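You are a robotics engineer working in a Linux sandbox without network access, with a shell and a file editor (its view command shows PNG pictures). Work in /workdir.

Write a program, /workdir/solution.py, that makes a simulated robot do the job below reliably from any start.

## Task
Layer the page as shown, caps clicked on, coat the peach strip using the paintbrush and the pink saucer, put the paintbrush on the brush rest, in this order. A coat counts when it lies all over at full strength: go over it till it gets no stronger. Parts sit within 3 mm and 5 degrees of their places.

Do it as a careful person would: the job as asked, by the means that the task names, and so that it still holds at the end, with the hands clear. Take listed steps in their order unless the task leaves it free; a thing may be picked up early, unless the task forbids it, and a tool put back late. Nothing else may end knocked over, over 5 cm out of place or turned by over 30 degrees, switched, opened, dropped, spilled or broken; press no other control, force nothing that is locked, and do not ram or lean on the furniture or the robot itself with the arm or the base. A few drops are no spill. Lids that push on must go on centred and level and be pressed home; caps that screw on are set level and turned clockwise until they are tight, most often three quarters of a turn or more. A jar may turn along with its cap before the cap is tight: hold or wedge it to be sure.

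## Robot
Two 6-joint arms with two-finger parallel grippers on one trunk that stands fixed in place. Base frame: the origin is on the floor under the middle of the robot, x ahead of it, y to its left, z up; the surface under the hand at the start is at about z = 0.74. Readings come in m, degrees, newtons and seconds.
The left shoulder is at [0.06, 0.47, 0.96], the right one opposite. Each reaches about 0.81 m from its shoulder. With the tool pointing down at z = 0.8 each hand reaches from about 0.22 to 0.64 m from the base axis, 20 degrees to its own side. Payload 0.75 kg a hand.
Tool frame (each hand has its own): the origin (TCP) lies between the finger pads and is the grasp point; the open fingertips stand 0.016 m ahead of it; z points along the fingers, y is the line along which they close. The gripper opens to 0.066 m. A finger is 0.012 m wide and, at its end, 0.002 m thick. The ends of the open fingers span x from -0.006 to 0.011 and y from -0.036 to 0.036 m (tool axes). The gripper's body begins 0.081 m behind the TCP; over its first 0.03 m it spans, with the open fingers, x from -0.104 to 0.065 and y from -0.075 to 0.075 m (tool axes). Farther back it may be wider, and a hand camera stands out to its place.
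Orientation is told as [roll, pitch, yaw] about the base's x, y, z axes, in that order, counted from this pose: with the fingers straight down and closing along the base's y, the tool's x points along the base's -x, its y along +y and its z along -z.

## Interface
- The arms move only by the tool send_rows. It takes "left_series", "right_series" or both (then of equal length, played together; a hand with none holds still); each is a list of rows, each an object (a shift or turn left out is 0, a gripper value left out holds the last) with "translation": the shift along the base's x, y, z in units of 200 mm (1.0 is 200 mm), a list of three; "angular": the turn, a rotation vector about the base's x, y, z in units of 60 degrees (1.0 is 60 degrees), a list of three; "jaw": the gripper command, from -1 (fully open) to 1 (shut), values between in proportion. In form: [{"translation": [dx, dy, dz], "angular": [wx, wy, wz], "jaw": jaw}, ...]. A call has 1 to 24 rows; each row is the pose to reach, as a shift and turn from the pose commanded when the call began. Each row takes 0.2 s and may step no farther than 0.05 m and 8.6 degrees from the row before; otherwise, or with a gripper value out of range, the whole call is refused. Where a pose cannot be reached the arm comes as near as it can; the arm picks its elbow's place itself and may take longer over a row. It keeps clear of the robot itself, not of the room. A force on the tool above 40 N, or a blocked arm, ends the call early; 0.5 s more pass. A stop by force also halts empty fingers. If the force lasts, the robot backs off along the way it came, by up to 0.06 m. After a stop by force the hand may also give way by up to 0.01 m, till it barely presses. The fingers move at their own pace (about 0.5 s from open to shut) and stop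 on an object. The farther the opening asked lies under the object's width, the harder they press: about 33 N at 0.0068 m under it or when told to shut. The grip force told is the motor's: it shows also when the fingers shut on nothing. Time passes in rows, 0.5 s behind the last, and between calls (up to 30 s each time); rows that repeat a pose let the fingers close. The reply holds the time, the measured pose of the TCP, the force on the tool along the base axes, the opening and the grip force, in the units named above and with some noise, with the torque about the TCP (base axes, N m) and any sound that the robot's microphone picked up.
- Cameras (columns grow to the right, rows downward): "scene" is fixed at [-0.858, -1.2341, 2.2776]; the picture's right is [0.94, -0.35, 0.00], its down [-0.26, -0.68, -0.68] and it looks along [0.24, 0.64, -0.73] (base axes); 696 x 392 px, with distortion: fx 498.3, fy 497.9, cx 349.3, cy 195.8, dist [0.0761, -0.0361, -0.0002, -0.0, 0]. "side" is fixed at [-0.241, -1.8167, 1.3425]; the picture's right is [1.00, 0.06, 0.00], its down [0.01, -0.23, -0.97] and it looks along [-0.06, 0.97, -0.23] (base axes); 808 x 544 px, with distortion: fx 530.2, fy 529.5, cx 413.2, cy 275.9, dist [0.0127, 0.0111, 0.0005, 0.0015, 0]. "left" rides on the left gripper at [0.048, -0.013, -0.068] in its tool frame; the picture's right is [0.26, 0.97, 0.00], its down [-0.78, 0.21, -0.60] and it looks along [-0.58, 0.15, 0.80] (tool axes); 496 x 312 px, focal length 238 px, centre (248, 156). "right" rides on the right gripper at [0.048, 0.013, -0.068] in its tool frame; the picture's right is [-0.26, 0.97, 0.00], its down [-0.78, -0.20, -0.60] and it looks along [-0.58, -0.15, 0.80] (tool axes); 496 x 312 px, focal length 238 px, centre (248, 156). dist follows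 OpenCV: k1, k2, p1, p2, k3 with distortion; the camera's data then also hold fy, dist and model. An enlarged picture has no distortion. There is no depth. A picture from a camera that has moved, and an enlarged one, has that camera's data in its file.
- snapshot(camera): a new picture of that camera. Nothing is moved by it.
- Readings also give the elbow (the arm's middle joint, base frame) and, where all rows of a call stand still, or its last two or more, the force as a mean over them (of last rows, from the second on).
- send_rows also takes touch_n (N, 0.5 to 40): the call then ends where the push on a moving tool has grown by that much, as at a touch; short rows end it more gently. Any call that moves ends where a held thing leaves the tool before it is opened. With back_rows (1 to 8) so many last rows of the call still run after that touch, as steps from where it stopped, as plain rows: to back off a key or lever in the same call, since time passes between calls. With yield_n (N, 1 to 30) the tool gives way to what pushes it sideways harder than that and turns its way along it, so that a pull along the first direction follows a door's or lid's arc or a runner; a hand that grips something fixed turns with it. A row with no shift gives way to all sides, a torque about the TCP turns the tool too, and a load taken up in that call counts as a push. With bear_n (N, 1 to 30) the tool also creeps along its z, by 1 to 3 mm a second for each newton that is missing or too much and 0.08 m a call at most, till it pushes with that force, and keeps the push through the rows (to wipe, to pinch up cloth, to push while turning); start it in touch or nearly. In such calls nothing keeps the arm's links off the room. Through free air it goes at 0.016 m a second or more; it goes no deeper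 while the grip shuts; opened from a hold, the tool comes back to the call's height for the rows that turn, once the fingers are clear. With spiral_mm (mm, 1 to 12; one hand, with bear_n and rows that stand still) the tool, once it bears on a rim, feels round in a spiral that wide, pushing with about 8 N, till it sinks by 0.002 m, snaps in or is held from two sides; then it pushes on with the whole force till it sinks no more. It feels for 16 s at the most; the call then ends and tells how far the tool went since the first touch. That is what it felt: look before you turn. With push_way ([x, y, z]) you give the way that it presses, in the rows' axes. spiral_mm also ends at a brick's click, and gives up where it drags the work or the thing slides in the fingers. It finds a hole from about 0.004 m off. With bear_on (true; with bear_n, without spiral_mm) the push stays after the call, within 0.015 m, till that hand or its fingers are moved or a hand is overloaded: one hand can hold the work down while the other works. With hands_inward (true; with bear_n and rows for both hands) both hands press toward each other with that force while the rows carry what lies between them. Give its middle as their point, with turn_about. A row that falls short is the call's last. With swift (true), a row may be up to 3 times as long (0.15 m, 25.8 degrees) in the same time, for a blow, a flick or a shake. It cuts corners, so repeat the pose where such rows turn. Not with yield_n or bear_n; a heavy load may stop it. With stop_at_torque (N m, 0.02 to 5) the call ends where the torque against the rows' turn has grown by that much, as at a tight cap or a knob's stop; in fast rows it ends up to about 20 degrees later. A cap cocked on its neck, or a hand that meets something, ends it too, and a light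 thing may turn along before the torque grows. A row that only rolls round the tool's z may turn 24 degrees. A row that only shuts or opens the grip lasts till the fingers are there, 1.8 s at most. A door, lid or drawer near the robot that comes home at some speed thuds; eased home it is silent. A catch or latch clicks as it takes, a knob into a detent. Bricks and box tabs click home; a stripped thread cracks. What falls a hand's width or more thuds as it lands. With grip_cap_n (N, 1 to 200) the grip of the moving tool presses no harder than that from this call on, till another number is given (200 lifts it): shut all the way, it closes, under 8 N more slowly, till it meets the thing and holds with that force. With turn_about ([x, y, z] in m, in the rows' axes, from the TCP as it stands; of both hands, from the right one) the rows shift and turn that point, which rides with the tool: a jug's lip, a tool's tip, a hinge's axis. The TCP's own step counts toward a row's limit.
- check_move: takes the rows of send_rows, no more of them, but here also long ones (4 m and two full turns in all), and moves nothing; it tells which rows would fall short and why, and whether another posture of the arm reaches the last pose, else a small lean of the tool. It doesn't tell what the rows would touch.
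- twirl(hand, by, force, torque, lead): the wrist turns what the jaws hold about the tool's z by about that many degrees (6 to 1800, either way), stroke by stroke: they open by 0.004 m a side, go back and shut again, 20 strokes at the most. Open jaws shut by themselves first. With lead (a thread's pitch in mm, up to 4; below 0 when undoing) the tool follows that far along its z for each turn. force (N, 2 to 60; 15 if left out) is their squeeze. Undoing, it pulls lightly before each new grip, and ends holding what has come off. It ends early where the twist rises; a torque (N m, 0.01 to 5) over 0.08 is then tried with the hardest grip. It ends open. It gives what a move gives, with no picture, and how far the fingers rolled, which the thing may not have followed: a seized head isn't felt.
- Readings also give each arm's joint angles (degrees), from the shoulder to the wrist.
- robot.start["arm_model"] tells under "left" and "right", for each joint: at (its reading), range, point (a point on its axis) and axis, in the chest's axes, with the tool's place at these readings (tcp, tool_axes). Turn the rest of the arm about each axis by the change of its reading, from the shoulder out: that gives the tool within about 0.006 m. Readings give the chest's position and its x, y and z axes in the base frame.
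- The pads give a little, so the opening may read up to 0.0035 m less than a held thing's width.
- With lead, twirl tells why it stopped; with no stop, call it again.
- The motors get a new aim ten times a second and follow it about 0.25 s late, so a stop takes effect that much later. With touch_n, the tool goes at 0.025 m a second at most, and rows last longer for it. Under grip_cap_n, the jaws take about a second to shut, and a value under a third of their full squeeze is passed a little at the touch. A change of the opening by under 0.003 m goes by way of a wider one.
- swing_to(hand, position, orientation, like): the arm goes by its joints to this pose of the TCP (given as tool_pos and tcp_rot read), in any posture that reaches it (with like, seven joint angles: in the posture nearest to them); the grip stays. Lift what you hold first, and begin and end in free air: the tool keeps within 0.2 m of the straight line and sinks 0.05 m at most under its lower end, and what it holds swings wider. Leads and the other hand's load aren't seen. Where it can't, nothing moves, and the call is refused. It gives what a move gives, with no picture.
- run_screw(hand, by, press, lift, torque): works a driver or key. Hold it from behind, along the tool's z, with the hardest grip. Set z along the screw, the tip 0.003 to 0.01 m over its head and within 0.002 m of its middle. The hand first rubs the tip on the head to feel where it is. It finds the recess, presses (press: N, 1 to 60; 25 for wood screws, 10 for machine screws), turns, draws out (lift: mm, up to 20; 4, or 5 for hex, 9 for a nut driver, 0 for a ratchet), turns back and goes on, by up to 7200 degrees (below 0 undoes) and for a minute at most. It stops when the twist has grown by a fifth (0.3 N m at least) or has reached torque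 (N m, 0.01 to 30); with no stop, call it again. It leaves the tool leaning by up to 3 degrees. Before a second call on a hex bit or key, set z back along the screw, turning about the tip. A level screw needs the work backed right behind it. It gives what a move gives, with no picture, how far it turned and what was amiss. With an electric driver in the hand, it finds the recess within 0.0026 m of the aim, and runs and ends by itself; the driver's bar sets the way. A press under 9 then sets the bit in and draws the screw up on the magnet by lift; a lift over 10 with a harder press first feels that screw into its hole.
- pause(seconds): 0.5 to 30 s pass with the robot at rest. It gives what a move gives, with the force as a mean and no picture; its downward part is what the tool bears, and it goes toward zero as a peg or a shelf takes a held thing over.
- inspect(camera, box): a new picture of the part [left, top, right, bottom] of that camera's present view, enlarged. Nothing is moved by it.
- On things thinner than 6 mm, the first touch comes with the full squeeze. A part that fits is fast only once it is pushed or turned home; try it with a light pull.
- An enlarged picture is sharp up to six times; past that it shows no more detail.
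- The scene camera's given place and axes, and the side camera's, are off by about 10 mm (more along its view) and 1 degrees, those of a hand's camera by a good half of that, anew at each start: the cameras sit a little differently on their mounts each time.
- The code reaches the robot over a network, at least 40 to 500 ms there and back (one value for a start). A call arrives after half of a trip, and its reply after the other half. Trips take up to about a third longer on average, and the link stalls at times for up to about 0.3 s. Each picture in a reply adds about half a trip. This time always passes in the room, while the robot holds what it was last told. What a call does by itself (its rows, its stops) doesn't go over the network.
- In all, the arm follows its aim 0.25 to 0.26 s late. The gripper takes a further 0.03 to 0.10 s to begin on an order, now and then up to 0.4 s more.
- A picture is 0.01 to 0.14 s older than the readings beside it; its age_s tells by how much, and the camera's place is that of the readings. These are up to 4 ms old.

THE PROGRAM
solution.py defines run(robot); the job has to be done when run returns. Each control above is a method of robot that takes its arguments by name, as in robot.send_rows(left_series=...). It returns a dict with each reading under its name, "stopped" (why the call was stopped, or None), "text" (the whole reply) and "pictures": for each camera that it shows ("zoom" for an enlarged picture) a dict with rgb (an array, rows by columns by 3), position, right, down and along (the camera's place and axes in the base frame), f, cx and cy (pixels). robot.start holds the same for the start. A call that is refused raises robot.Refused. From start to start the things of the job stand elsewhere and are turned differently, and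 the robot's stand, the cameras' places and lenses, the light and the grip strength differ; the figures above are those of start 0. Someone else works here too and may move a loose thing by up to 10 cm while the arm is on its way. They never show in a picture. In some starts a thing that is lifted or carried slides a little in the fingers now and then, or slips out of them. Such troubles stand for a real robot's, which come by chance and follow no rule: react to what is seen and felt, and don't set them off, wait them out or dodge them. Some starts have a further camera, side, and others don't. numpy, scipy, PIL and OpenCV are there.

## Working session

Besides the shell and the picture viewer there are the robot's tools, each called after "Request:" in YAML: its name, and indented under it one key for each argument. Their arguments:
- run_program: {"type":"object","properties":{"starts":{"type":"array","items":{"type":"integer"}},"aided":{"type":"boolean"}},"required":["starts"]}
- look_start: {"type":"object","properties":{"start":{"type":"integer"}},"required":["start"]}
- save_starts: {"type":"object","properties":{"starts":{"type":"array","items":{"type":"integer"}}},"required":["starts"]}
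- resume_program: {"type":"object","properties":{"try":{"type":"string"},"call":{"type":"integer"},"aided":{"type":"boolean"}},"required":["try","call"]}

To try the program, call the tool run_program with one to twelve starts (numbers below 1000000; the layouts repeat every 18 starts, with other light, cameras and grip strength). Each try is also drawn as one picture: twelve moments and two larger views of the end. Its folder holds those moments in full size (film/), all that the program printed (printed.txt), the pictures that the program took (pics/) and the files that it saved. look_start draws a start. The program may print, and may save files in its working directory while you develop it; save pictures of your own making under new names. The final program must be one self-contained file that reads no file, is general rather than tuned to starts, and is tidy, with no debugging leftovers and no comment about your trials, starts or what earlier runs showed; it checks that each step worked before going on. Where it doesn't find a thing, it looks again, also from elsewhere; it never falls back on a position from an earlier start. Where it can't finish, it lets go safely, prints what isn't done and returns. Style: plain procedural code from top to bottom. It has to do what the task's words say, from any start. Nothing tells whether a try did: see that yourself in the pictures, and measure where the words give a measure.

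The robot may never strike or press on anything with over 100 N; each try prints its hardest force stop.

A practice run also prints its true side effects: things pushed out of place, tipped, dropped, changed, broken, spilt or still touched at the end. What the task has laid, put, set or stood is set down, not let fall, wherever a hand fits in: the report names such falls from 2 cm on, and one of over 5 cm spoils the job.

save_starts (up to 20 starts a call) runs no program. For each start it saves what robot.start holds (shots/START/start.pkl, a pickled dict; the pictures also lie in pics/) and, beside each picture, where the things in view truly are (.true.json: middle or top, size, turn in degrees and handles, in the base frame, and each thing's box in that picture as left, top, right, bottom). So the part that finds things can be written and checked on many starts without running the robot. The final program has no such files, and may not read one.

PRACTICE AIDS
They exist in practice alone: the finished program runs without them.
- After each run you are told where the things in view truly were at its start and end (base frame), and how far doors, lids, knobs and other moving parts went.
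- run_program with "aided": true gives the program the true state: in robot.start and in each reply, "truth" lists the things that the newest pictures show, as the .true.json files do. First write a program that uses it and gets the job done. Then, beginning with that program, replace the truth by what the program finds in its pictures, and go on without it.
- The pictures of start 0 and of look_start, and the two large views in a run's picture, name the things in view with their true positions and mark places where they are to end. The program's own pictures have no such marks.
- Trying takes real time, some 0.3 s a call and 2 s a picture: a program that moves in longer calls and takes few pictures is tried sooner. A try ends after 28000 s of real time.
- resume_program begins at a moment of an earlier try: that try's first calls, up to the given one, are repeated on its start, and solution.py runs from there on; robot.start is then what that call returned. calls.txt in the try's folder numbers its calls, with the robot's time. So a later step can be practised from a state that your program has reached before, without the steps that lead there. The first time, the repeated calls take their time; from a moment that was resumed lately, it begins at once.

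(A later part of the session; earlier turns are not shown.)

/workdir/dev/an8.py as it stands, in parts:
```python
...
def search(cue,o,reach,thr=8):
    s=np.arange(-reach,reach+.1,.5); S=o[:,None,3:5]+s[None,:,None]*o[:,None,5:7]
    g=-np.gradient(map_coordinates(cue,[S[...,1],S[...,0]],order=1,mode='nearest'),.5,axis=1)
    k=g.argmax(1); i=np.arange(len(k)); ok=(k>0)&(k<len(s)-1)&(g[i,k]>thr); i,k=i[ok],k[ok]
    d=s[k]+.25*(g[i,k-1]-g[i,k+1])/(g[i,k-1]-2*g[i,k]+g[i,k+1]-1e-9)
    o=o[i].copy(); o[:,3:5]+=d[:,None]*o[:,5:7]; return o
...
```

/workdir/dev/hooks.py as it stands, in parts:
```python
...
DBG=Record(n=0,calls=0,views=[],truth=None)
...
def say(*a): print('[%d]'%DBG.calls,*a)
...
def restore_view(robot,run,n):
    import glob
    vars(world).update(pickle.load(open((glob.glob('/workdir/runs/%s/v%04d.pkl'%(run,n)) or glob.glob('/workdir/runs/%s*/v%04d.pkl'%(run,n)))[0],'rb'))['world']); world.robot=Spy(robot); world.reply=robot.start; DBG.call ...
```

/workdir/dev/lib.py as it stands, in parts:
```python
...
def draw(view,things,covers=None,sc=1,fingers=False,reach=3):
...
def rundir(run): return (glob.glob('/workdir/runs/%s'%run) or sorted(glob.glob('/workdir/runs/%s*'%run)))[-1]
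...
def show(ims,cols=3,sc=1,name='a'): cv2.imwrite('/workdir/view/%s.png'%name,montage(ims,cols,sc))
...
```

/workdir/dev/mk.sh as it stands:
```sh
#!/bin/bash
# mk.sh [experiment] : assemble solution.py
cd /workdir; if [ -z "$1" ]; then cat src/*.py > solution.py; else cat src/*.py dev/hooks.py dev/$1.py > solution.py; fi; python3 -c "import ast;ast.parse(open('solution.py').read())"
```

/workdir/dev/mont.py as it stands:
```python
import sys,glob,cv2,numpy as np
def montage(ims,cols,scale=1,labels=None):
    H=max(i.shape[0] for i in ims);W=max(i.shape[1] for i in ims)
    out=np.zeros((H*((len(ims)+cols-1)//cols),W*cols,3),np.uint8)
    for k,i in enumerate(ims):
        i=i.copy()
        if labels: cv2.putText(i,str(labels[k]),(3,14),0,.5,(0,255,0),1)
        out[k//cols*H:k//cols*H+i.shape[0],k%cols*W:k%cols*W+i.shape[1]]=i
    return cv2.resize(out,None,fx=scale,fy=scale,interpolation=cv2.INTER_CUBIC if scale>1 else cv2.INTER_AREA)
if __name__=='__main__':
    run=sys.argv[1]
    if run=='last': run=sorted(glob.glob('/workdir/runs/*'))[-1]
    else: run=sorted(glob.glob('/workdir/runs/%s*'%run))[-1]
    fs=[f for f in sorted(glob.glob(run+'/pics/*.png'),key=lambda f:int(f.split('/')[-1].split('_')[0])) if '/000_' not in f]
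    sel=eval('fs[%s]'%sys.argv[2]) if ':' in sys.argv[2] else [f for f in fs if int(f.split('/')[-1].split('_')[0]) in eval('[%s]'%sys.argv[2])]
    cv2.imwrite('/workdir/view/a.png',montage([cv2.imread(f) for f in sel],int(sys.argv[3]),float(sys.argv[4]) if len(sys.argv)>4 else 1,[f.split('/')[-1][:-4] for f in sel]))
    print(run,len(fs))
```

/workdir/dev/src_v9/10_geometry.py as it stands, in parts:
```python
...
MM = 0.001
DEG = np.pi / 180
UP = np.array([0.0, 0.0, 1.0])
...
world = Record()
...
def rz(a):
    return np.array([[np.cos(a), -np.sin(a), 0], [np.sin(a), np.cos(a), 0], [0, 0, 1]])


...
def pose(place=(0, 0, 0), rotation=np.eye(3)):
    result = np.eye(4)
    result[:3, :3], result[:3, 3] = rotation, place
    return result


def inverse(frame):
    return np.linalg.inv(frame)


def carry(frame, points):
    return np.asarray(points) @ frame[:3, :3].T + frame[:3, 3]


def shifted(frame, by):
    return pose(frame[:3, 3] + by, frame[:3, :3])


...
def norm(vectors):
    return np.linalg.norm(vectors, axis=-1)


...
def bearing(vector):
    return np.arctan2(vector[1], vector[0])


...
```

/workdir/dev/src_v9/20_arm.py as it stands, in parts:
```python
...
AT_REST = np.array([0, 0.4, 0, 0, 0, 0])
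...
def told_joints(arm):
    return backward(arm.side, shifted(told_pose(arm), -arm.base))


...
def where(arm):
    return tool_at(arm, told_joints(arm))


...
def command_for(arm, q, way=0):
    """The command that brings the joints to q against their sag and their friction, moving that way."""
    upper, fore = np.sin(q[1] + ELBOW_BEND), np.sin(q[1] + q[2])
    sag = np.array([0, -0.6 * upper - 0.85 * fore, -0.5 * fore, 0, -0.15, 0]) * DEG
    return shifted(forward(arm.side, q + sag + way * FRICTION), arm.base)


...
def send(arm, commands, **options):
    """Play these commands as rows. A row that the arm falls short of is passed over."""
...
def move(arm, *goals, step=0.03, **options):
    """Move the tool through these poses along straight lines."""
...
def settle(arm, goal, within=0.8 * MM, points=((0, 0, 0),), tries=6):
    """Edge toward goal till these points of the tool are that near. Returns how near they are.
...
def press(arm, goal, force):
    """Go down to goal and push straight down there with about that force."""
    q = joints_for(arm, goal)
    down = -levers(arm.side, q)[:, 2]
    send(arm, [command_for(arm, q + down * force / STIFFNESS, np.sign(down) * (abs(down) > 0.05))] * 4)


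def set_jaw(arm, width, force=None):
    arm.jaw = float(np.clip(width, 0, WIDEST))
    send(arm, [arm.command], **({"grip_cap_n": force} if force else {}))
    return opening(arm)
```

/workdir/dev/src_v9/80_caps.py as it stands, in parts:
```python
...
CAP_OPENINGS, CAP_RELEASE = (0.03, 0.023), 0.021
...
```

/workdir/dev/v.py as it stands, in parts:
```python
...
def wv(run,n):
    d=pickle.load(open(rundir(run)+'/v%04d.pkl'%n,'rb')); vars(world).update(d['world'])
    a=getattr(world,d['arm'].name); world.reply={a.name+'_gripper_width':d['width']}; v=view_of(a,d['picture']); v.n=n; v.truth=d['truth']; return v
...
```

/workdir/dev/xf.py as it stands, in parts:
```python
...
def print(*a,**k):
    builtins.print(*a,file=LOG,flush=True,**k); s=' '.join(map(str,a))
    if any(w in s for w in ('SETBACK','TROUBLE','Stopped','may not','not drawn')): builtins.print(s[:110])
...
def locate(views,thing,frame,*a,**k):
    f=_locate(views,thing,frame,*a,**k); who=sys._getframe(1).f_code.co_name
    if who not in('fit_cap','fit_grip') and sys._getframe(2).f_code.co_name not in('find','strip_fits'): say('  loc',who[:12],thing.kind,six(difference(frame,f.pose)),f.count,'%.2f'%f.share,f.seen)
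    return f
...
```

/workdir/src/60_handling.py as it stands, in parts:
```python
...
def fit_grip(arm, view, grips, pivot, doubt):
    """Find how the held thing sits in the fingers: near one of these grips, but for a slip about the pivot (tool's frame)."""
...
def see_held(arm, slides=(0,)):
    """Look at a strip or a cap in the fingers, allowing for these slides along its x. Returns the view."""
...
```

View /workdir/view/a.png

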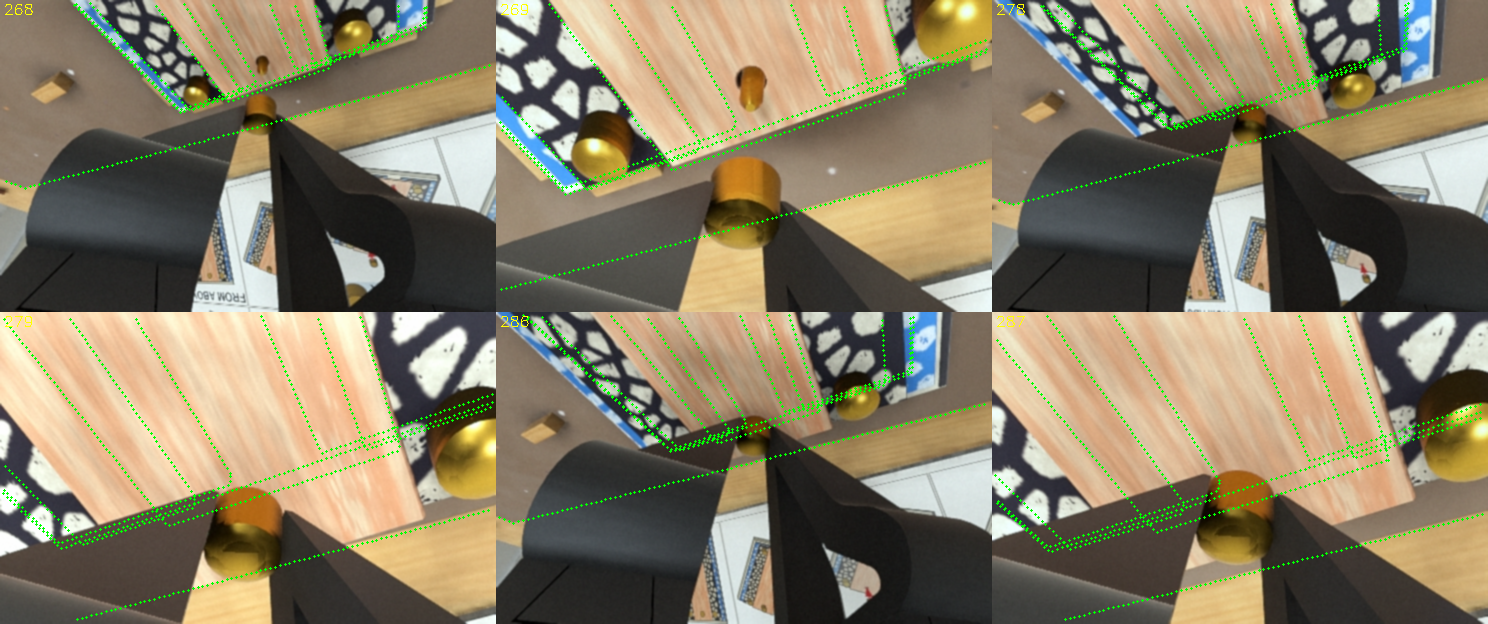

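```bash
cd /workdir && awk '/STEP cap_post/{n++} n>=1' runs/081_start110/log.txt | grep -v "settle\|sight.*True\|let go" | cut -c1-170 | head -120
```

```text
[223] STEP cap_post [array([86, 40, 29])] t=411
[227] check [-167 -111    6] -> [(array([-167, -111,    5]), 1, -180)]
[232] check [-143    3   15] -> [(array([-143,    2,   16]), 1, 5)]
[237] check [  17 -409   15] -> [(array([  16, -407,   16]), 2, 30)]
[241] check [ 149 -155   15] -> [(array([ 148, -155,   15]), 1, -54)]
  [244] sight right False [0. 0. 0. 0. 0. 0.] left [0. 0. 0. 0. 0. 0.]
[245] check [ -48 -213   15] -> [(array([ -49, -213,   16]), 1, 55)]
[248] check [-125 -405   15] -> [(array([-127, -404,   16]), 2, 43)]
[248] TAKE left cap [-143    2   16] tilt 1 yaw -88 pitch 26 w 0.03 score 2.62
[252]   loc see_before_g cap [-0.2  1.7 -0.   0.  -0.  -0. ] 64 0.96 True
[256]   held 0.0125 [ 2.  -0.1 -1.1 -0.   0.   0. ]
[259]   grip cap [ 0.2 -0.9 -0.9  0.3 -0.1  0. ]
[259]   loc seat_cap post [ 0.2 -0.5  0.2 -0.   0.   0. ] 15 0.83 False
  [267] heard: snap
[267]   press 12 from 9.1 to [-0.3  0.4 -0.9] [-2.15, 1.41, 16.15] ['snap']
CKPT  269
[269] STEP cap_post [array([ 86, -40,  29])] t=492
[269] TAKE right cap [ 148 -155   15] tilt 0 yaw 28 pitch 34 w 0.03 score 2.51
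[273]   loc see_before_g cap [ 1.2 -0.2 -0.1 -0.  -0.   0. ] 42 0.63 True
[278]   held 0.0125 [ 0.6 -0.8  1.   0.   0.  -0. ]
[281]   grip cap [ 1.7 -0.3 -0.7 -1.8  2.  -0.3]
[281]   loc seat_cap post [ 0.6  0.3  0.2  0.   0.  -0. ] 17 0.85 True
[288]   press 12 from 7.7 to [-0.1 -1.6 -1.1] [4.75, 3.54, 12.55] []
[289]   press 22 from -1.1 to [-0.6 -2.3 -2.8] [4.34, 3.28, 22.66] []
[293]   grip cap [ 0.9  1.2  2.9  3.9 -6.2  0.2]
[293]   loc seat_cap post [ 0.4  0.3  0.2  0.   0.  -0. ] 20 0.95 True
[298]   press 12 from 8.1 to [-0.6 -1.4 -0.4] [2.57, 2.43, 14.11] []
[299]   press 22 from -0.4 to [-0.6 -1.6 -0.5] [0.62, 0.47, 23.05] []
[303]   grip cap [ 1.2  0.4 -0.4  2.2 -3.9 -0.1]
[303]   loc seat_cap post [0.3 0.1 0.  0.  0.  0. ] 20 1.00 True
[311]   press 12 from 7.8 to [-1.4 -0.7 -1.4] [3.43, 2.88, 12.93] []
[312]   press 22 from -1.4 to [-1.2 -0.9 -1.7] [4.82, 4.05, 25.64] []
[316]   grip cap [ 0.6  0.6  0.6  1.3 -0.9  0. ]
[316]   loc seat_cap post [ 0.4  0.2  0.1  0.   0.  -0. ] 19 0.95 True
[324]   press 12 from 5.7 to [ 0.1 -2.5 -1.2] [1.82, 1.26, 15.68] []
[325]   press 22 from -1.2 to [ 0.1 -2.7 -1.3] [1.09, 0.32, 23.76] []
[326] SETBACK a cap doesn't click on its post
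  [342] sight right False [0. 0. 0. 0. 0. 0.] left [0. 0. 0. 0. 0. 0.]
[343] check [ 167 -193    6] -> [(array([ 167, -192,    6]), 89, 103)]
[343] TAKE right cap [-167 -111    5] tilt 0 yaw 8 pitch 26 w 0.03 score 2.40
[347]   loc see_before_g cap [-0.3 -0.4 -0.1 -0.  -0.   0. ] 42 0.63 True
[351]   held 0.0125 [ 0.3 -0.3  0.9  0.  -0.  -0. ]
[354]   grip cap [ 2.4 -0.1 -1.6 -0.6  1.6 -0. ]
[354]   loc seat_cap post [ 0.7  0.   0.1  0.   0.  -0. ] 16 0.89 True
[359]   press 12 from 7.2 to [-0.5 -1.3 -1.2] [4.08, 3.02, 12.34] []
[360]   press 22 from -1.2 to [-1.9 -2.5 -5.6] [4.44, 3.47, 21.93] []
[364]   grip cap [ 2.9  0.4  4.6  1.4 -6.  -0.2]
[364]   loc seat_cap post [ 0.5 -0.1  0.1 -0.  -0.  -0. ] 18 0.95 True
[370]   press 12 from 5.4 to [-0.5 -0.9 -0.8] [5.58, 4.22, 12.16] []
[371]   press 22 from -0.8 to [-0.6 -1.3 -1.3] [6.38, 5.09, 21.82] []
[375]   grip cap [ 1.3  0.2  0.8  0.2 -1.5 -0. ]
[375]   loc seat_cap post [ 0.8  0.1  0.1 -0.   0.  -0. ] 18 0.95 True
[375] SETBACK a cap doesn't click on its post
[389] check [-162 -110    6] -> [(array([-163, -110,    6]), 1, 165)]
[389] TAKE right cap [-127 -404   16] tilt 1 yaw -32 pitch 34 w 0.03 score 2.29
  [391] sight right False [0. 0. 0. 0. 0. 0.] left [0. 0. 0. 0. 0. 0.]
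[392]   loc see_before_g cap [-0.9  0.  -0.1  0.  -0.   0. ] 50 0.74 True
[399]   held 0.0122 [-0.9 -0.5 -1.2 -0.  -0.   0. ]
[403]   grip cap [ 1.4 -1.5 -0.8  1.2  1.1 -0.2]
[403]   loc seat_cap post [ 0.3  0.   0.   0.   0.  -0. ] 20 1.00 True
[411]   press 12 from 4.9 to [-0.9 -0.6 -0.6] [3.25, 3.3, 13.26] []
[412]   press 22 from -0.6 to [-1.5 -2.4 -5.1] [5.92, 4.87, 21.75] []
[416]   grip cap [ 2.7 -2.   4.9 -2.5 -4.1 -0.2]
[416]   loc seat_cap post [ 0.3  0.4  0.1  0.   0.  -0. ] 20 1.00 True
[424]   press 12 from 9.0 to [-0.6 -0.8 -0.7] [6.08, 5.38, 13.31] []
[425]   press 22 from -0.7 to [-0.7 -0.9 -0.9] [5.1, 5.01, 22.68] []
[429]   grip cap [ 0.3 -0.3  1.3 -3.  -5.  -0.1]
[429]   loc seat_cap post [ 0.3  0.2  0.1  0.   0.  -0. ] 18 0.90 True
[429] SETBACK a cap doesn't click on its post
  [440] sight right False [0. 0. 0. 0. 0. 0.] left [0. 0. 0. 0. 0. 0.]
[443] check [-123 -407   15] -> [(array([-125, -407,   16]), 2, 45)]
[443] TAKE right cap [  16 -407   16] tilt 1 yaw -36 pitch 26 w 0.03 score 2.27
  [445] sight right False [0. 0. 0. 0. 0. 0.] left [0. 0. 0. 0. 0. 0.]
[446]   loc see_before_g cap [-0.3 -0.1 -0.  -0.  -0.  -0. ] 46 0.69 True
[450]   held 0.0125 [ 0.7 -0.3  1.   0.  -0.  -0. ]
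[453]   grip cap [ 2.  -1.9 -2.1  0.3  0.7 -0. ]
[453]   loc seat_cap post [ 0.6 -0.4  0.  -0.   0.  -0. ] 17 0.85 True
[459]   press 12 from 5.8 to [-1.  -1.7 -1.5] [2.5, 1.79, 13.83] []
[460]   press 22 from -1.5 to [-1.8 -2.3 -5.8] [7.09, 5.71, 22.62] []
[464]   grip cap [ 2.4 -1.6  6.1 -3.3 -5.3 -0.3]
[464]   loc seat_cap post [ 0.6 -0.3  0.1 -0.   0.   0. ] 18 0.95 True
[464] SETBACK a cap doesn't click on its post
  [476] sight right False [0. 0. 0. 0. 0. 0.] left [0. 0. 0. 0. 0. 0.]
[479] check [  21 -411   15] -> [(array([  19, -410,   16]), 2, 40)]
[479] TAKE right cap [-125 -407   16] tilt 1 yaw -33 pitch 34 w 0.03 score 2.08
  [481] sight right False [0. 0. 0. 0. 0. 0.] left [0. 0. 0. 0. 0. 0.]
[482]   loc see_before_g cap [-0.4  0.4 -0.1 -0.  -0.   0. ] 50 0.74 True
[487]   held 0.0125 [ 0.2  0.1  1.2 -0.  -0.  -0. ]
[490]   grip cap [ 2.9 -1.5 -0.7 -0.9 -1.8  0. ]
[490]   loc seat_cap post [ 0.8 -0.3  0.2 -0.   0.   0. ] 18 0.90 True
[498]   press 12 from 8.0 to [-0.3 -1.1 -0.7] [4.22, 2.88, 13.58] []
[499]   press 22 from -0.7 to [-1.4 -1.7 -4.8] [3.95, 2.29, 22.52] []
[503]   grip cap [ 1.4 -1.5  4.5 -4.6 -6.6 -0.3]
[503]   loc seat_cap post [ 0.7 -0.6  0.1 -0.  -0.  -0. ] 19 1.00 True
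[503] SETBACK a cap doesn't click on its post
  [514] sight right False [0. 0. 0. 0. 0. 0.] left [0. 0. 0. 0. 0. 0.]
[517] check [-122 -408   15] -> [(array([-123, -408,   16]), 2, 49)]
[517] TAKE right cap [-123 -408   16] tilt 1 yaw -33 pitch 34 w 0.03 score 1.87
  [519] sight right False [0. 0. 0. 0. 0. 0.] left [0. 0. 0. 0. 0. 0.]
[520]   loc see_before_g cap [-0.5  0.5 -0.1 -0.  -0.   0. ] 46 0.68 True
[526]   held 0.0125 [ 0.9  0.1  0.2 -0.  -0.  -0. ]
[529]   grip cap [ 2.4 -2.  -1.4  1.5  2.1 -0. ]
[529]   loc seat_cap post [ 0.3 -0.   0.   0.   0.  -0. ] 21 1.00 True
[534]   press 12 from 6.4 to [-1.2 -2.1 -0.7] [1.02, 0.4, 14.69] []
[535]   press 22 from -0.7 to [-1.8 -3.1 -3.4] [2.47, 1.91, 23.02] []
[539]   grip cap [ 0.9 -0.6  5.4 -5.7 -8.9 -0.4]
[539]   loc seat_cap post [0.4 0.1 0.2 0.  0.  0. ] 19 0.95 True
[546]   press 12 from 9.7 to [-0.8 -1.3  0.1] [1.46, 1.45, 14.65] []
[547]   press 22 from 0.1 to [-0.8 -1.4  0. ] [1.75, 1.49, 24.55] []
[551]   grip cap [ 1.  -0.6  0.2 -0.9 -1.4 -0. ]
[551]   loc seat_cap post [ 0.5  0.4  0.1  0.   0.  -0. ] 19 0.95 True
[556]   press 12 from 10.1 to [-1.8 -0.1  0.3] [-0.07, 0.2, 14.77] []
[557]   press 22 from 0.3 to [-1.7 -0.3  0.2] [-1.56, -0.26, 24.17] []
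[561]   grip cap [ 0.  -0.2  0.  -1.6 -2.6 -0.1]
[561]   loc seat_cap post [ 0.8  0.4  0.2  0.   0.  -0. ] 19 0.95 True
[561] SETBACK a cap doesn't click on its post
  [573] sight right False [0. 0. 0. 0. 0. 0.] left [0. 0. 0. 0. 0. 0.]
[576] check [-119 -411   15] -> [(array([-120, -410,   16]), 2, 45)]
[576] TAKE right cap [  19 -410   16] tilt 2 yaw -37 pitch 27 w 0.03 score 1.81
  [578] sight right False [0. 0. 0. 0. 0. 0.] left [0. 0. 0. 0. 0. 0.]
```

```bash
cd /workdir && cat > dev/t65.py <<'E'
import re,glob,sys,numpy as np
rows=[]
for d in sorted(glob.glob('/workdir/runs/0[6-9]*_start*/log.txt')):
    if int(d.split('/')[-2][:3])<int(sys.argv[1]): continue
    post=arm=None; k=0
    for l in open(d):
        m=re.search(r'STEP cap_post \[array\(\[\s*(-?\d+),\s*(-?\d+)',l)
        if m: post=(int(m[1]),int(m[2]))
        m=re.search(r'TAKE (\w+) cap .* pitch (-?\d+)',l)
        if m: arm=m[1]; pitch=int(m[2]); k=0
        m=re.search(r'grip cap \[(.*)\]',l)
        if m: grip=np.array(m[1].split(),float)
        m=re.search(r'\[(\d+)\]\s+press 12 from (\S+) to \[(.*?)\] \[(.*?)\] (.*)',l)
        if m:
            k+=1; rows.append(dict(run=d.split('/')[-2],n=int(m[1]),post=post,arm=arm,pitch=pitch,k=k,grip=grip,z0=float(m[2]),to=np.array(m[3].split(),float),F=np.array(m[4].split(','),float),snap='snap' in m[5],second=None))
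        m=re.search(r'press 22 from (\S+) to \[(.*?)\] \[(.*?)\] (.*)',l)
        if m and rows: rows[-1]['second']=('snap' in m[4],np.array(m[2].split(),float))
first=[r for r in rows if r['k']==1]
print(len(first),sum(r['snap'] for r in first),sum(bool(r['second'] and r['second'][0]) for r in first))
for p in sorted({r['pitch'] for r in first}):
    s=[r for r in first if r['pitch']==p]; print('pitch',p,len(s),sum(r['snap'] for r in s),sum(bool(r['second'] and r['second'][0]) for r in s))
ok=[r for r in first if r['snap']]
print('ok lateral F pct',np.percentile([np.hypot(*r['F'][:2]) for r in ok],[10,50,90,99]).round(1),'z',np.percentile([r['to'][2] for r in ok],[1,10,50,90,99]),'xy',np.percentile([np.hypot(*r['to'][:2]) for r in ok],[10,50,90,99]).round(1))
for r in first:
    if not r['snap']: print(r['run'],r['n'],r['post'],r['arm'],r['pitch'],'grip',r['grip'],'z0',r['z0'],r['to'],r['F'].round(),r['second'])
E
python3 dev/t65.py 60
```

```text
189 163 8
pitch 0 26 24 1
pitch 9 10 10 0
pitch 10 36 35 1
pitch 19 9 8 0
pitch 20 44 41 2
pitch 26 29 22 2
pitch 27 5 2 1
pitch 34 20 13 1
pitch 39 7 5 0
pitch 45 3 3 0
ok lateral F pct [0.4 2.2 5.5 8.3] z [-5.238 -3.78  -1.4   -0.02   1.076] xy [0.3 0.6 1.4 2.4]
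066_start36 229 (-86, 40) right 20 grip [ 2.9 -0.1 -1.8 -0.  -1.  -0. ] z0 5.7 [ 0.2 -3.2 -5. ] [-1. -2. 13.] (False, array([ 0. , -3.5, -5.8]))
066_start47 235 (86, 40) left 20 grip [ 1.1 -1.3 -1.2 -0.3 -0.4 -0. ] z0 7.0 [-2.2  3.6 -1.4] [ 2. -1. 13.] (False, array([-3.2,  4.7, -6.7]))
066_start47 387 (86, 0) left 27 grip [ 1.4 -1.8 -1.6  1.   0.1  0.1] z0 4.5 [-0.8  1.7 -1.8] [ 5. -4. 12.] (False, array([-1.7,  2.8, -5.3]))
066_start47 428 (86, 0) left 26 grip [ 1.2 -1.5 -2.   0.9  0.3  0.1] z0 6.0 [ 0.2  0.9 -2.9] [ 0.  0. 14.] (True, array([ 0.3,  1.1, -3.1]))
066_start53 249 (-86, 40) right 0 grip [-0.5 -1.   0.6  0.9 -1.9  0.1] z0 9.3 [ 0.7  0.6 -2.8] [ 0.  0. 14.] (False, array([ 0.5,  0.5, -3.1]))
072_start58 287 (86, 40) right 39 grip [ 1.3 -1.7 -1.4 -1.6 -0.9 -0.1] z0 11.0 [-2.  -1.7  0.2] [ 4.  3. 15.] None
072_start67 213 (86, -40) left 26 grip [-0.1 -3.5 -3.2  1.1  0.1  0. ] z0 4.5 [-1.4  1.2 -2.4] [ 2. -2. 14.] (False, array([-1.1,  1.5, -3. ]))
072_start67 249 (86, -40) left 27 grip [ 0.4 -2.3 -1.9  1.4 -0.6  0. ] z0 6.4 [ 0.6  0.3 -2.1] [ 2. -2. 14.] (True, array([-0.2,  1.2, -5.5]))
074_start56 271 (-86, 40) right 20 grip [ 1.8 -0.3 -2.1 -0.2 -0.3 -0. ] z0 6.0 [-0.2 -0.8 -3.5] [ 2.  4. 11.] (True, array([ 0.1, -1.6, -6.2]))
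074_start57 213 (86, 40) left 34 grip [ 0.9 -1.9  1.4  0.2  0.3 -0. ] z0 5.2 [-2.   1.2 -3.3] [ 1. -1. 15.] (False, array([-2.9,  1.5, -7.1]))
074_start57 252 (86, 40) left 39 grip [ 0.5 -0.6 -0.1  0.8  0.5  0. ] z0 4.1 [-0.3 -0.6 -2.7] [ 4. -3. 14.] (False, array([-0.8, -0.3, -4.1]))
081_start101 275 (-86, 40) left 10 grip [ 1.3 -0.4 -0.7 -1.5 -1.4 -0. ] z0 3.2 [-0.2 -0.1  0.5] [ 0. -1. 16.] (False, array([ 0.3,  0. , -0.2]))
081_start102 202 (86, 40) left 26 grip [-0.3 -1.1 -1.9  1.8 -0.1 -0. ] z0 4.1 [-1.8  0.2 -5. ] [ 3. -3. 12.] (False, array([-2. , -0.1, -6.2]))
081_start102 290 (86, 0) right 34 grip [-0.  -0.4 -0.2  1.   1.1  0. ] z0 3.6 [-0.  -1.3 -1.2] [ 4.  3. 13.] (True, array([-0.7, -1.9, -5.2]))
081_start107 341 (-86, 40) right 0 grip [-0.3 -0.4  0.1 -0.4  0.8  0.1] z0 9.0 [-1.  -0.7 -4.2] [ 1.  2. 13.] (False, array([-1. , -0.7, -4.5]))
081_start108 274 (86, 0) left 19 grip [ 1.2 -2.4 -1.1 -1.3 -0.7  0. ] z0 7.4 [-0.5  0.2 -1. ] [ 4. -4. 14.] (False, array([-0.5,  0.3, -4.3]))
081_start109 182 (86, -40) right 26 grip [ 1.4  1.5 -0.6 -2.2  1.9 -0.4] z0 5.2 [ 0.4 -0.5 -2.1] [ 4.  3. 14.] (True, array([ 0.6, -0.7, -3.9]))
081_start110 288 (86, -40) right 34 grip [ 1.7 -0.3 -0.7 -1.8  2.  -0.3] z0 7.7 [-0.1 -1.6 -1.1] [ 5.  4. 13.] (False, array([-0.6, -2.3, -2.8]))
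081_start110 359 (86, -40) right 26 grip [ 2.4 -0.1 -1.6 -0.6  1.6 -0. ] z0 7.2 [-0.5 -1.3 -1.2] [ 4.  3. 12.] (False, array([-1.9, -2.5, -5.6]))
081_start110 411 (86, -40) right 34 grip [ 1.4 -1.5 -0.8  1.2  1.1 -0.2] z0 4.9 [-0.9 -0.6 -0.6] [ 3.  3. 13.] (False, array([-1.5, -2.4, -5.1]))
081_start110 459 (86, -40) right 26 grip [ 2.  -1.9 -2.1  0.3  0.7 -0. ] z0 5.8 [-1.  -1.7 -1.5] [ 2.  2. 14.] (False, array([-1.8, -2.3, -5.8]))
081_start110 498 (86, -40) right 34 grip [ 2.9 -1.5 -0.7 -0.9 -1.8  0. ] z0 8.0 [-0.3 -1.1 -0.7] [ 4.  3. 14.] (False, array([-1.4, -1.7, -4.8]))
081_start110 534 (86, -40) right 34 grip [ 2.4 -2.  -1.4  1.5  2.1 -0. ] z0 6.4 [-1.2 -2.1 -0.7] [ 1.  0. 15.] (False, array([-1.8, -3.1, -3.4]))
081_start110 590 (86, -40) right 27 grip [ 2.8 -2.5 -2.1  1.5  1.5 -0. ] z0 7.9 [-2.  -2.8 -2.3] [ 1.  0. 14.] (False, array([-4. , -4.1, -7.6]))
081_start110 629 (86, -40) right 26 grip [ 1.8 -2.7 -1.6  1.9  1.5 -0. ] z0 5.5 [-1.  -2.4 -1.6] [ 1. -0. 15.] (False, array([-1.8, -3.2, -6.3]))
081_start111 200 (86, 40) left 34 grip [ 0.2 -0.9  0.4 -0.8 -0.3 -0.1] z0 5.9 [-1.3  0.4 -2.5] [ 1. -1. 15.] (False, array([-1.3,  0.4, -2.8]))
```

```bash
cd /workdir/dev && cat v.py && cat > v3.py <<'E'
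from v import *
ims=[]
for a in sys.argv[1:]:
    r,n=a.split(':'); v=wv(r,int(n)); ims.append(draw(v,[t for t in [v.arm.held] if t]+world.posts,sc=1))
show(ims,3)
E
python3 v3.py 081_start110:281 081_start110:293 081_start110:303 081_start110:354 081_start110:364 081_start110:375
```

```text
from lib import *
def wv(run,n):
    d=pickle.load(open(rundir(run)+'/v%04d.pkl'%n,'rb')); vars(world).update(d['world'])
    a=getattr(world,d['arm'].name); world.reply={a.name+'_gripper_width':d['width']}; v=view_of(a,d['picture']); v.n=n; v.truth=d['truth']; return v
if __name__=='__main__':
    ims=[]
    for a in sys.argv[2:]:
        v=wv(sys.argv[1],int(a)); ims.append(draw(v,[t for t in [world.brush,world.saucer]+world.caps if not t.lost or 1],fingers=True))
    show(ims,3)
```

View /workdir/view/a.png

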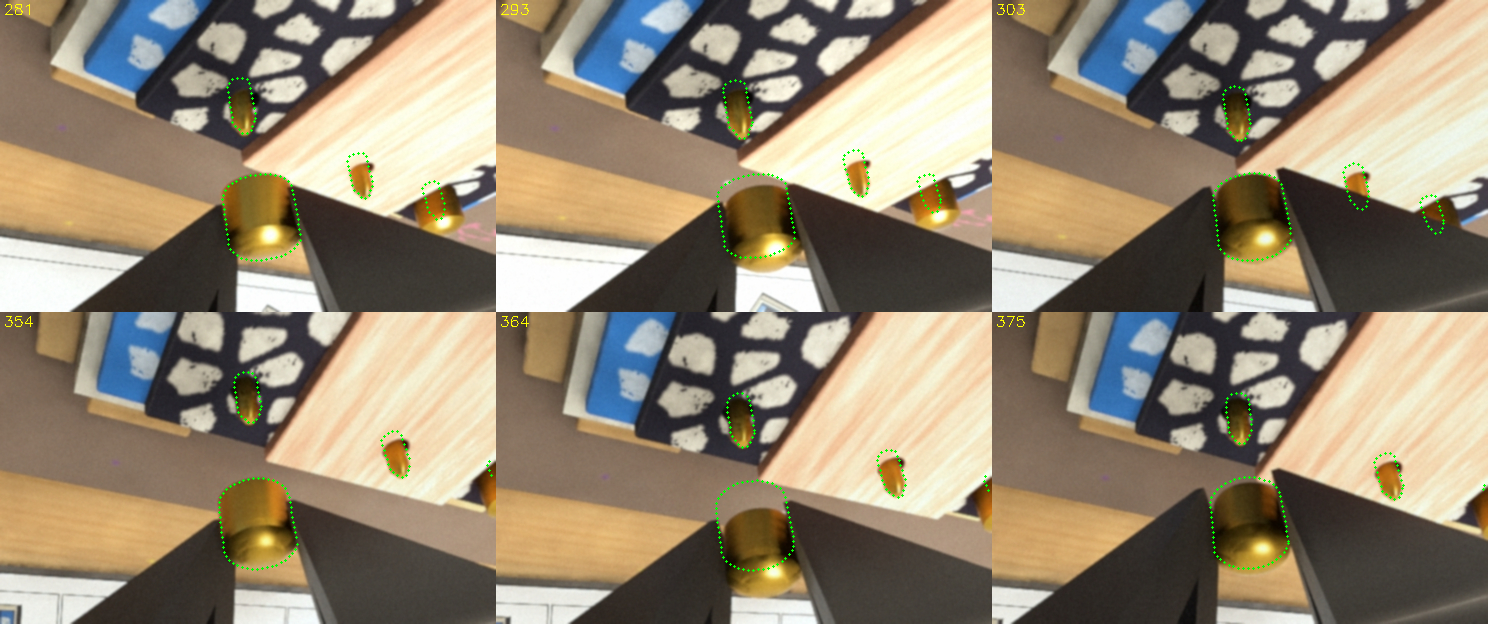

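```bash
cd /workdir/dev && python3 - <<'E'
import pickle
d=pickle.load(open('/workdir/runs/081_start110/v0281.pkl','rb'))
for t in d['truth']: print(t)
E
cat > x31.py <<'E'
def capt(tag,cam='right'):
    r=world.robot.snapshot(camera=cam); arm=getattr(world,cam); T=r.get('truth',[])
    J=[t for t in T if 'journal' in t['name']]; J=np.array(J[0]['centre']) if J else DBG.JJ; DBG.JJ=J
    p=J+[DBG.post.pose[0,3],DBG.post.pose[1,3],0]; c=min((t for t in T if 'cap' in t['name']),key=lambda t:norm(np.array(t['centre'])-p))
    est=(where(arm)@inverse(arm.grip))[:3,3]-DBG.post.pose[:3,3]
    say(tag,'true',((np.array(c['centre'])-p)*1e3-[0,0,DBG.post.pose[2,3]*1e3+740-J[2]*1e3]).round(1),'tilt',c.get('tilt'),'est',(est*1e3).round(1),'F',world.reply[cam+'_ft_force'],world.sounds,'J',J)
def run(robot):
    restore_view(robot,'081_start110',281); DBG.deep=0; DBG.JJ=np.array([.489,0,.765])
    arm=world.right; post=DBG.post=world.posts[1]; cap=arm.held
    seat=pose(post.pose[:3,3]+6*MM*UP,(where(arm)@inverse(arm.grip))[:3,:3]); seat=pose(seat[:3,3],rz(bearing(seat[:,0])))
    capt('hover0')
    view=see_held(arm); fit = locate([view], post, post.pose, np.r_[MM, MM, 0.5 * MM, np.full(3, 0.1 * DEG)], 13)
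    goal = shifted(seat @ arm.grip, (fit.pose - post.pose)[:3, 3]); capt('hover')
    settle(arm, shifted(goal, 0.011 * UP), points=carry(inverse(arm.grip), [-6 * MM * UP])); capt('11'); world.sounds=[]
    move(arm, shifted(goal, 0.004 * UP), step=0.003); capt('4')
    press(arm,goal,12); capt('12N')
    send(arm,[command_for(arm,told_joints(arm),AT_REST)]); capt('relaxed')
    set_jaw(arm,CAP_RELEASE); capt('open')
    arm.held=None
    move(arm,shifted(where(arm),.02*UP)); capt('up')
E
./mk.sh x31
```

```text
Traceback (most recent call last):
  File "<stdin>", line 2, in <module>
ModuleNotFoundError: No module named 'rec'
```

Request:
resume_program:
  try: "081_start110"
  call: 281
  aided: true

```text
start 110: the program ran to its end; ended at 524 s after 20 calls; force stops 0; side effects: none; picture: runs/082_start110/film.png
truly, at the start (base frame, m): blue strip middle [0.49, 0.225, 0.763], turned -90.0 degrees; blue strip middle [0.49, -0.15, 0.763], turned -90.0 degrees; black strip middle [0.49, 0.305, 0.763], turned -90.0 degrees; black strip middle [0.49, 0.375, 0.763], turned -90.0 degrees; peach strip middle [0.49, 0.138, 0.763], turned -90.0 degrees; post cap middle [0.347, 0.003, 0.755], turned 123.0 degrees; post cap middle [0.363, -0.404, 0.755], turned -13.0 degrees; post cap middle [0.506, -0.407, 0.755], turned -1.0 degrees; post cap middle [0.639, -0.155, 0.755], turned -166.0 degrees; post cap middle [0.322, -0.111, 0.746], turned 43.0 degrees; post cap middle [0.442, -0.213, 0.755], turned -42.0 degrees; paintbrush middle [0.401, -0.204, 0.764], turned -145.0 degrees; pink saucer middle [0.616, -0.378, 0.755], turned 93.0 degrees; brush rest top [0.465, -0.235, 0.765], turned 90.0 degrees; journal with brass posts middle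 [0.49, 0.0, 0.765], turned -90.0 degrees; brown work board middle [0.49, 0.0, 0.755], turned -90.0 degrees
truly, at the end (base frame, m): blue strip middle [0.489, 0.04, 0.763], turned -90.0 degrees; blue strip middle [0.489, -0.04, 0.763], turned -90.0 degrees; black strip middle [0.489, 0.039, 0.767], turned -90.0 degrees; black strip middle [0.489, -0.04, 0.767], turned -90.0 degrees; peach strip middle [0.489, 0.0, 0.771], turned -90.0 degrees; post cap middle [0.575, 0.04, 0.776], turned 153.0 degrees; post cap middle [0.363, -0.404, 0.755], turned -13.0 degrees; post cap middle [0.506, -0.407, 0.755], turned -1.0 degrees; post cap middle [0.576, -0.04, 0.777], turned -145.0 degrees; post cap middle [0.322, -0.111, 0.746], turned 43.0 degrees; post cap middle [0.442, -0.213, 0.755], turned -42.0 degrees; paintbrush middle [0.511, -0.315, 0.756], turned 45.0 degrees; pink saucer middle [0.616, -0.378, 0.755], turned 93.0 degrees; brush rest top [0.465, -0.235, 0.765], turned 90.0 degrees; journal with brass posts middle [0.49, 0.0, 0.765], turned -90.0 degrees; brown work board middle [0.49, 0.0, 0.755], turned -90.0 degrees
truly, parts that move: paintbrush bristles turns from -45 (shut) to 45 (open) degrees: 0.1 at the start, 0.1 to 0.1 on the way, 0.1 at the end
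[282] hover0 true [-2. -1. 30.] tilt 1 est [-1.6 -1.2 29.4] F [-2.5, -0.9, 1.0] ['snap'] J [0.49  0.    0.765]
[284]   loc fit_grip cap [ 2.2  0.5 -1.2 -1.3  2.1 -0.2] 35 0.97 True
[284]   loc run post [ 0.6  0.4  0.2  0.   0.  -0. ] 17 0.85 True
[285] hover true [-2. -1. 30.] tilt 1 est [ 0.1  0.  28.3] F [-2.5, -0.9, 1.0] ['snap'] J [0.49  0.    0.765]
[290]   settle 0.6 mm 5
[291] 11 true [ 0. -1. 20.] tilt 1 est [ 1.2  0.8 17.9] F [-3.4, -2.9, 1.7] ['snap'] J [0.49  0.    0.765]
[293] 4 true [-1. -1. 14.] tilt 1 est [ 0.7  0.3 12.1] F [-1.4, 0.1, 0.0] [] J [0.49  0.    0.765]
[294]   press 12 from 5.8 to [-1.  -2.3 -1. ] [2.27, 1.65, 14.07] []
[295] 12N true [-2. -2.  8.] tilt 28 est [-0.4 -1.9  5.2] F [1.2, 1.7, 15.3] [] J [0.49  0.    0.765]
[297] relaxed true [-2. -2.  8.] tilt 28 est [-0.6 -1.7  5.2] F [1.4, 0.5, 3.5] [] J [0.49  0.    0.765]
[299] open true [0. 0. 8.] tilt 0 est [-1.1 -2.   4.2] F [3.0, 2.6, -0.3] [] J [0.49  0.    0.765]
[301] up true [0. 0. 8.] tilt 0 est [-1.5 -2.7 23.7] F [0.8, -0.4, -0.4] [] J [0.49  0.    0.765]
```

```bash
cd /workdir/dev && cat lib.py | head -40; cat > t66.py <<'E'
from v import *
import re,glob
data=[]
for d in sorted(glob.glob('/workdir/runs/0[6-9]*_start*/log.txt')):
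    run=d.split('/')[-2]; k=0
    for l in open(d):
        m=re.search(r'STEP cap_post \[array\(\[\s*(-?\d+),\s*(-?\d+)',l)
        if m: pxy=np.array([int(m[1]),int(m[2])])*MM
        if re.search(r'TAKE (\w+) cap',l): k=0
        m=re.search(r'\[(\d+)\]\s+grip cap',l)
        if m:
            k+=1; n=int(m[1])
            try: D=pickle.load(open(rundir(run)+'/v%04d.pkl'%n,'rb'))
            except Exception as e: continue
            if not D['truth'] or not D['world']: continue
            J=[t for t in D['truth'] if 'journal' in t['name']]
            data.append(dict(run=run,n=n,k=k,pxy=pxy,hasJ=bool(J)))
print(len(data),sum(d['hasJ'] for d in data)); pickle.dump(data,open('capviews.pkl','wb'))
print(D['truth'])
E
python3 t66.py
```

```text
import glob,json,pickle,sys,time,__main__
exec(''.join(open(f).read() for f in sorted(glob.glob('/workdir/src/*.py'))))
import sys,types
_m=types.ModuleType('rec'); _m.Record=Record; Record.__module__='rec'; sys.modules['rec']=_m
from mont import montage
def heading(f): return bearing(f[:,0])
np.set_printoptions(precision=4,suppress=True,linewidth=200)
def draw(view,things,covers=None,sc=1,fingers=False,reach=3):
    im=cv2.resize(view.rgb[...,::-1].clip(0,255).astype(np.uint8),None,fx=sc,fy=sc,interpolation=cv2.INTER_CUBIC)
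    for t in things:
        for u in outline(view,carry(t.pose,t.points),5/sc)[1]: cv2.circle(im,tuple(np.int32((u+.5)*sc)),0 if sc>1 else 1,(0,255,0),-1)
        if covers is not None:
            for u in trace(view,t,t.pose,reach,covers)[1]: cv2.circle(im,tuple(np.int32((u+.5)*sc)),1,(0,0,255),-1)
    if fingers: e=cv2.Canny(cv2.resize(view.fingers.astype(np.uint8)*255,None,fx=sc,fy=sc),50,100)>0; im[e]=(255,0,255)
    cv2.putText(im,str(getattr(view,'n','')),(3,14),0,.5,(0,255,255),1)
    return im
def rundir(run): return (glob.glob('/workdir/runs/%s'%run) or sorted(glob.glob('/workdir/runs/%s*'%run)))[-1]
def loadview(run,n,arm=None):
    d=pickle.load(open(rundir(run)+'/v%04d.pkl'%n,'rb'))
    if d.get('world'): vars(world).update(d['world'])
    a=arm or d['arm']; vars(a).setdefault('held',None); world.reply={a.name+'_gripper_width':d['width']}; v=view_of(a,d['picture']); v.n=n; v.truth=d['truth']; return v
def nums(run): return [int(f[-8:-4]) for f in sorted(glob.glob(rundir(run)+'/v*.pkl'))]
def show(ims,cols=3,sc=1,name='a'): cv2.imwrite('/workdir/view/%s.png'%name,montage(ims,cols,sc))
def showcal(arm): print(arm.name,'off',(arm.offsets/DEG).round(2),'sh',arm.shoulder.round(4),'mount',((arm.mount-arm.told_mount)[:3,3]*1e3).round(1),(turn_vector(arm.mount[:3,:3]@arm.told_mount[:3,:3].T)/DEG).round(2))
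def six(d): return np.r_[d[:3]*1e3,d[3:]/DEG].round(2)
220 220
[{'name': 'blue strip', 'centre': [0.539, 0.091, 0.763], 'size': [0.056, 0.2, 0.004], 'yaw': -90.0, 'tilt': 0, 'foot_top_z': [0.761, 0.765]}, {'name': 'blue strip', 'centre': [0.54, 0.01, 0.763], 'size': [0.056, 0.2, 0.004], 'yaw': -89.0, 'tilt': 0, 'foot_top_z': [0.761, 0.765]}, {'name': 'black strip', 'centre': [0.54, 0.091, 0.767], 'size': [0.036, 0.2, 0.004], 'yaw': -90.0, 'tilt': 0, 'foot_top_z': [0.765, 0.769]}, {'name': 'black strip', 'centre': [0.54, 0.01, 0.767], 'size': [0.036, 0.2, 0.004], 'yaw': -90.0, 'tilt': 0, 'foot_top_z': [0.765, 0.769]}, {'name': 'peach strip', 'centre': [0.538, 0.051, 0.771], 'size': [0.058, 0.2, 0.004], 'yaw': -90.0, 'tilt': 0, 'foot_top_z': [0.769, 0.773]}, {'name': 'post cap', 'centre': [0.455, 0.05, 0.802], 'size': [0.014, 0.014, 0.012], 'yaw': 155.0, 'tilt': 2, 'foot_top_z': [0.795, 0.808]}, {'name': 'post cap', 'centre': [0.453, 0.09, 0.776], 'size': [0.014, 0.014, 0.012], 'yaw': 76.0, 'tilt': 0, 'foot_top_z': [0.769, 0.782]}, {'name': 'post cap', 'centre': [0.625, 0.09, 0.776], 'size': [0.014, 0.014, 0.012], 'yaw': -177.0, 'tilt': 0, 'foot_top_z': [0.769, 0.782]}, {'name': 'post cap', 'centre': [0.453, 0.01, 0.776], 'size': [0.014, 0.014, 0.012], 'yaw': -75.0, 'tilt': 0, 'foot_top_z': [0.769, 0.782]}, {'name': 'paintbrush', 'centre': [0.559, -0.431, 0.747], 'size': [0.192, 0.021, 0.013], 'yaw': -15.0, 'tilt': 1, 'foot_top_z': [0.739, 0.754]}, {'name': 'pink saucer', 'centre': [0.665, -0.299, 0.755], 'size': [0.08, 0.08, 0.013], 'yaw': 25.0, 'tilt': 0, 'foot_top_z': [0.749, 0.762]}, {'name': 'brush rest', 'top': [0.515, -0.185, 0.765], 'size': [0.04, 0.2], 'yaw': 90.0}, {'name': 'journal with brass posts', 'centre': [0.539, 0.05, 0.765], 'size': [0.146, 0.21, 0.032],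 'yaw': -90.0, 'tilt': 0, 'foot_top_z': [0.749, 0.781]}, {'name': 'brown work board', 'centre': [0.54, 0.05, 0.755], 'size': [0.84, 0.3, 0.03], 'yaw': -90.0, 'tilt': 0, 'foot_top_z': [0.74, 0.77]}, {'name': 'leaflet', 'centre': [0.856, 0.021, 0.873], 'size': [0.42, 0.193, 0.265], 'yaw': -104.0, 'tilt': 0, 'foot_top_z': [0.74, 1.005]}, {'name': 'paintbrush bristles', 'centre': [0.66, -0.458, 0.746], 'moves': 'turns', 'axis': [0.26, 0.97, 0.0], 'pivot': [0.652, -0.456, 0.746], 'now': 0.1, 'shut_open': [-45.0, 45.0]}]
```

```bash
cd /workdir/dev && cat > t67.py <<'E'
from v import *
data=pickle.load(open('capviews.pkl','rb')); out=[]
for d in data:
    v=wv(d['run'],d['n']); arm=v.arm; cap=arm.held
    if cap is None: continue
    tool=v.tool; where=lambda a: tool
    post=min(world.posts,key=lambda p:norm(p.pose[:2,3]-d['pxy']))
    J=[t for t in v.truth if 'journal' in t['name']][0]; J0=np.r_[J['centre'][:2],.74]
    prior=(tool@inverse(arm.grip)); 
    c=min((t for t in v.truth if 'cap' in t['name']),key=lambda t:norm(np.array(t['centre'])-J0-prior[:3,3]))
    true=np.array(c['centre'])-J0
    if norm(true-prior[:3,3])>.015: continue
    try: fit_grip(arm,v,[arm.grip],pose(),np.array([3 * MM, 0.6 * MM, 3 * MM, DEG, 4 * DEG, DEG]))
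    except Setback: print('bad',d); continue
    f=locate([v], post, post.pose, np.r_[MM, MM, 0.5 * MM, np.full(3, 0.1 * DEG)], 13)
    dp=(f.pose-post.pose)[:3,3]*(f.share>.5)
    d.update(prior=prior,fit=cap.pose.copy(),true=true,dp=dp,eye=v.eye.copy(),tool=tool,ttilt=c['tilt'],arm=arm.name); out.append(d)
pickle.dump(out,open('capdata.pkl','wb'))
E
time python3 t67.py; cat > t68.py <<'E'
from lib import *
D=pickle.load(open('capdata.pkl','rb')); F=[d for d in D if d['k']==1]
def comps(d,p):
    ray=d['true']-d['eye'][:3,3]; ray/=norm(ray); side=np.cross(ray,UP); side/=norm(side); up=np.cross(side,ray)
    e=p-d['dp']-d['true']; return np.array([e@ray,e@side,e@up,norm(e[:2]),e[2]])*1e3
for nm in('prior','fit'):
    E=np.array([comps(d,d[nm][:3,3]) for d in F]); print(nm,len(E),'mean',E.mean(0).round(2),'sd',E.std(0).round(2),'horiz pct',np.percentile(E[:,3],[50,80,90,97,100]).round(1))
runs=sorted({d['run'] for d in F})
for r in runs:
    for a in('left','right'):
        S=[d for d in F if d['run']==r and d['arm']==a]
        if S: print(r,a,'prior ray',np.array([comps(d,d['prior'][:3,3])[0] for d in S]).round(1),'fit ray',np.array([comps(d,d['fit'][:3,3])[0] for d in S]).round(1))
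E
python3 t68.py
```

```text
Traceback (most recent call last):
  File "/workdir/dev/t67.py", line 13, in <module>
    try: fit_grip(arm,v,[arm.grip],pose(),np.array([3 * MM, 0.6 * MM, 3 * MM, DEG, 4 * DEG, DEG]))
         ~~~~~~~~^^^^^^^^^^^^^^^^^^^^^^^^^^^^^^^^^^^^^^^^^^^^^^^^^^^^^^^^^^^^^^^^^^^^^^^^^^^^^^^^^
  File "<string>", line 1191, in fit_grip
  File "<string>", line 333, in where
  File "<string>", line 320, in told_joints
  File "<string>", line 315, in told_pose
KeyError: 'left_tcp_rot'

real	0m0.409s
user	0m0.581s
sys	0m0.020s
Traceback (most recent call last):
  File "/workdir/dev/t68.py", line 2, in <module>
    D=pickle.load(open('capdata.pkl','rb')); F=[d for d in D if d['k']==1]
                  ~~~~^^^^^^^^^^^^^^^^^^^^
FileNotFoundError: [Errno 2] No such file or directory: 'capdata.pkl'
```

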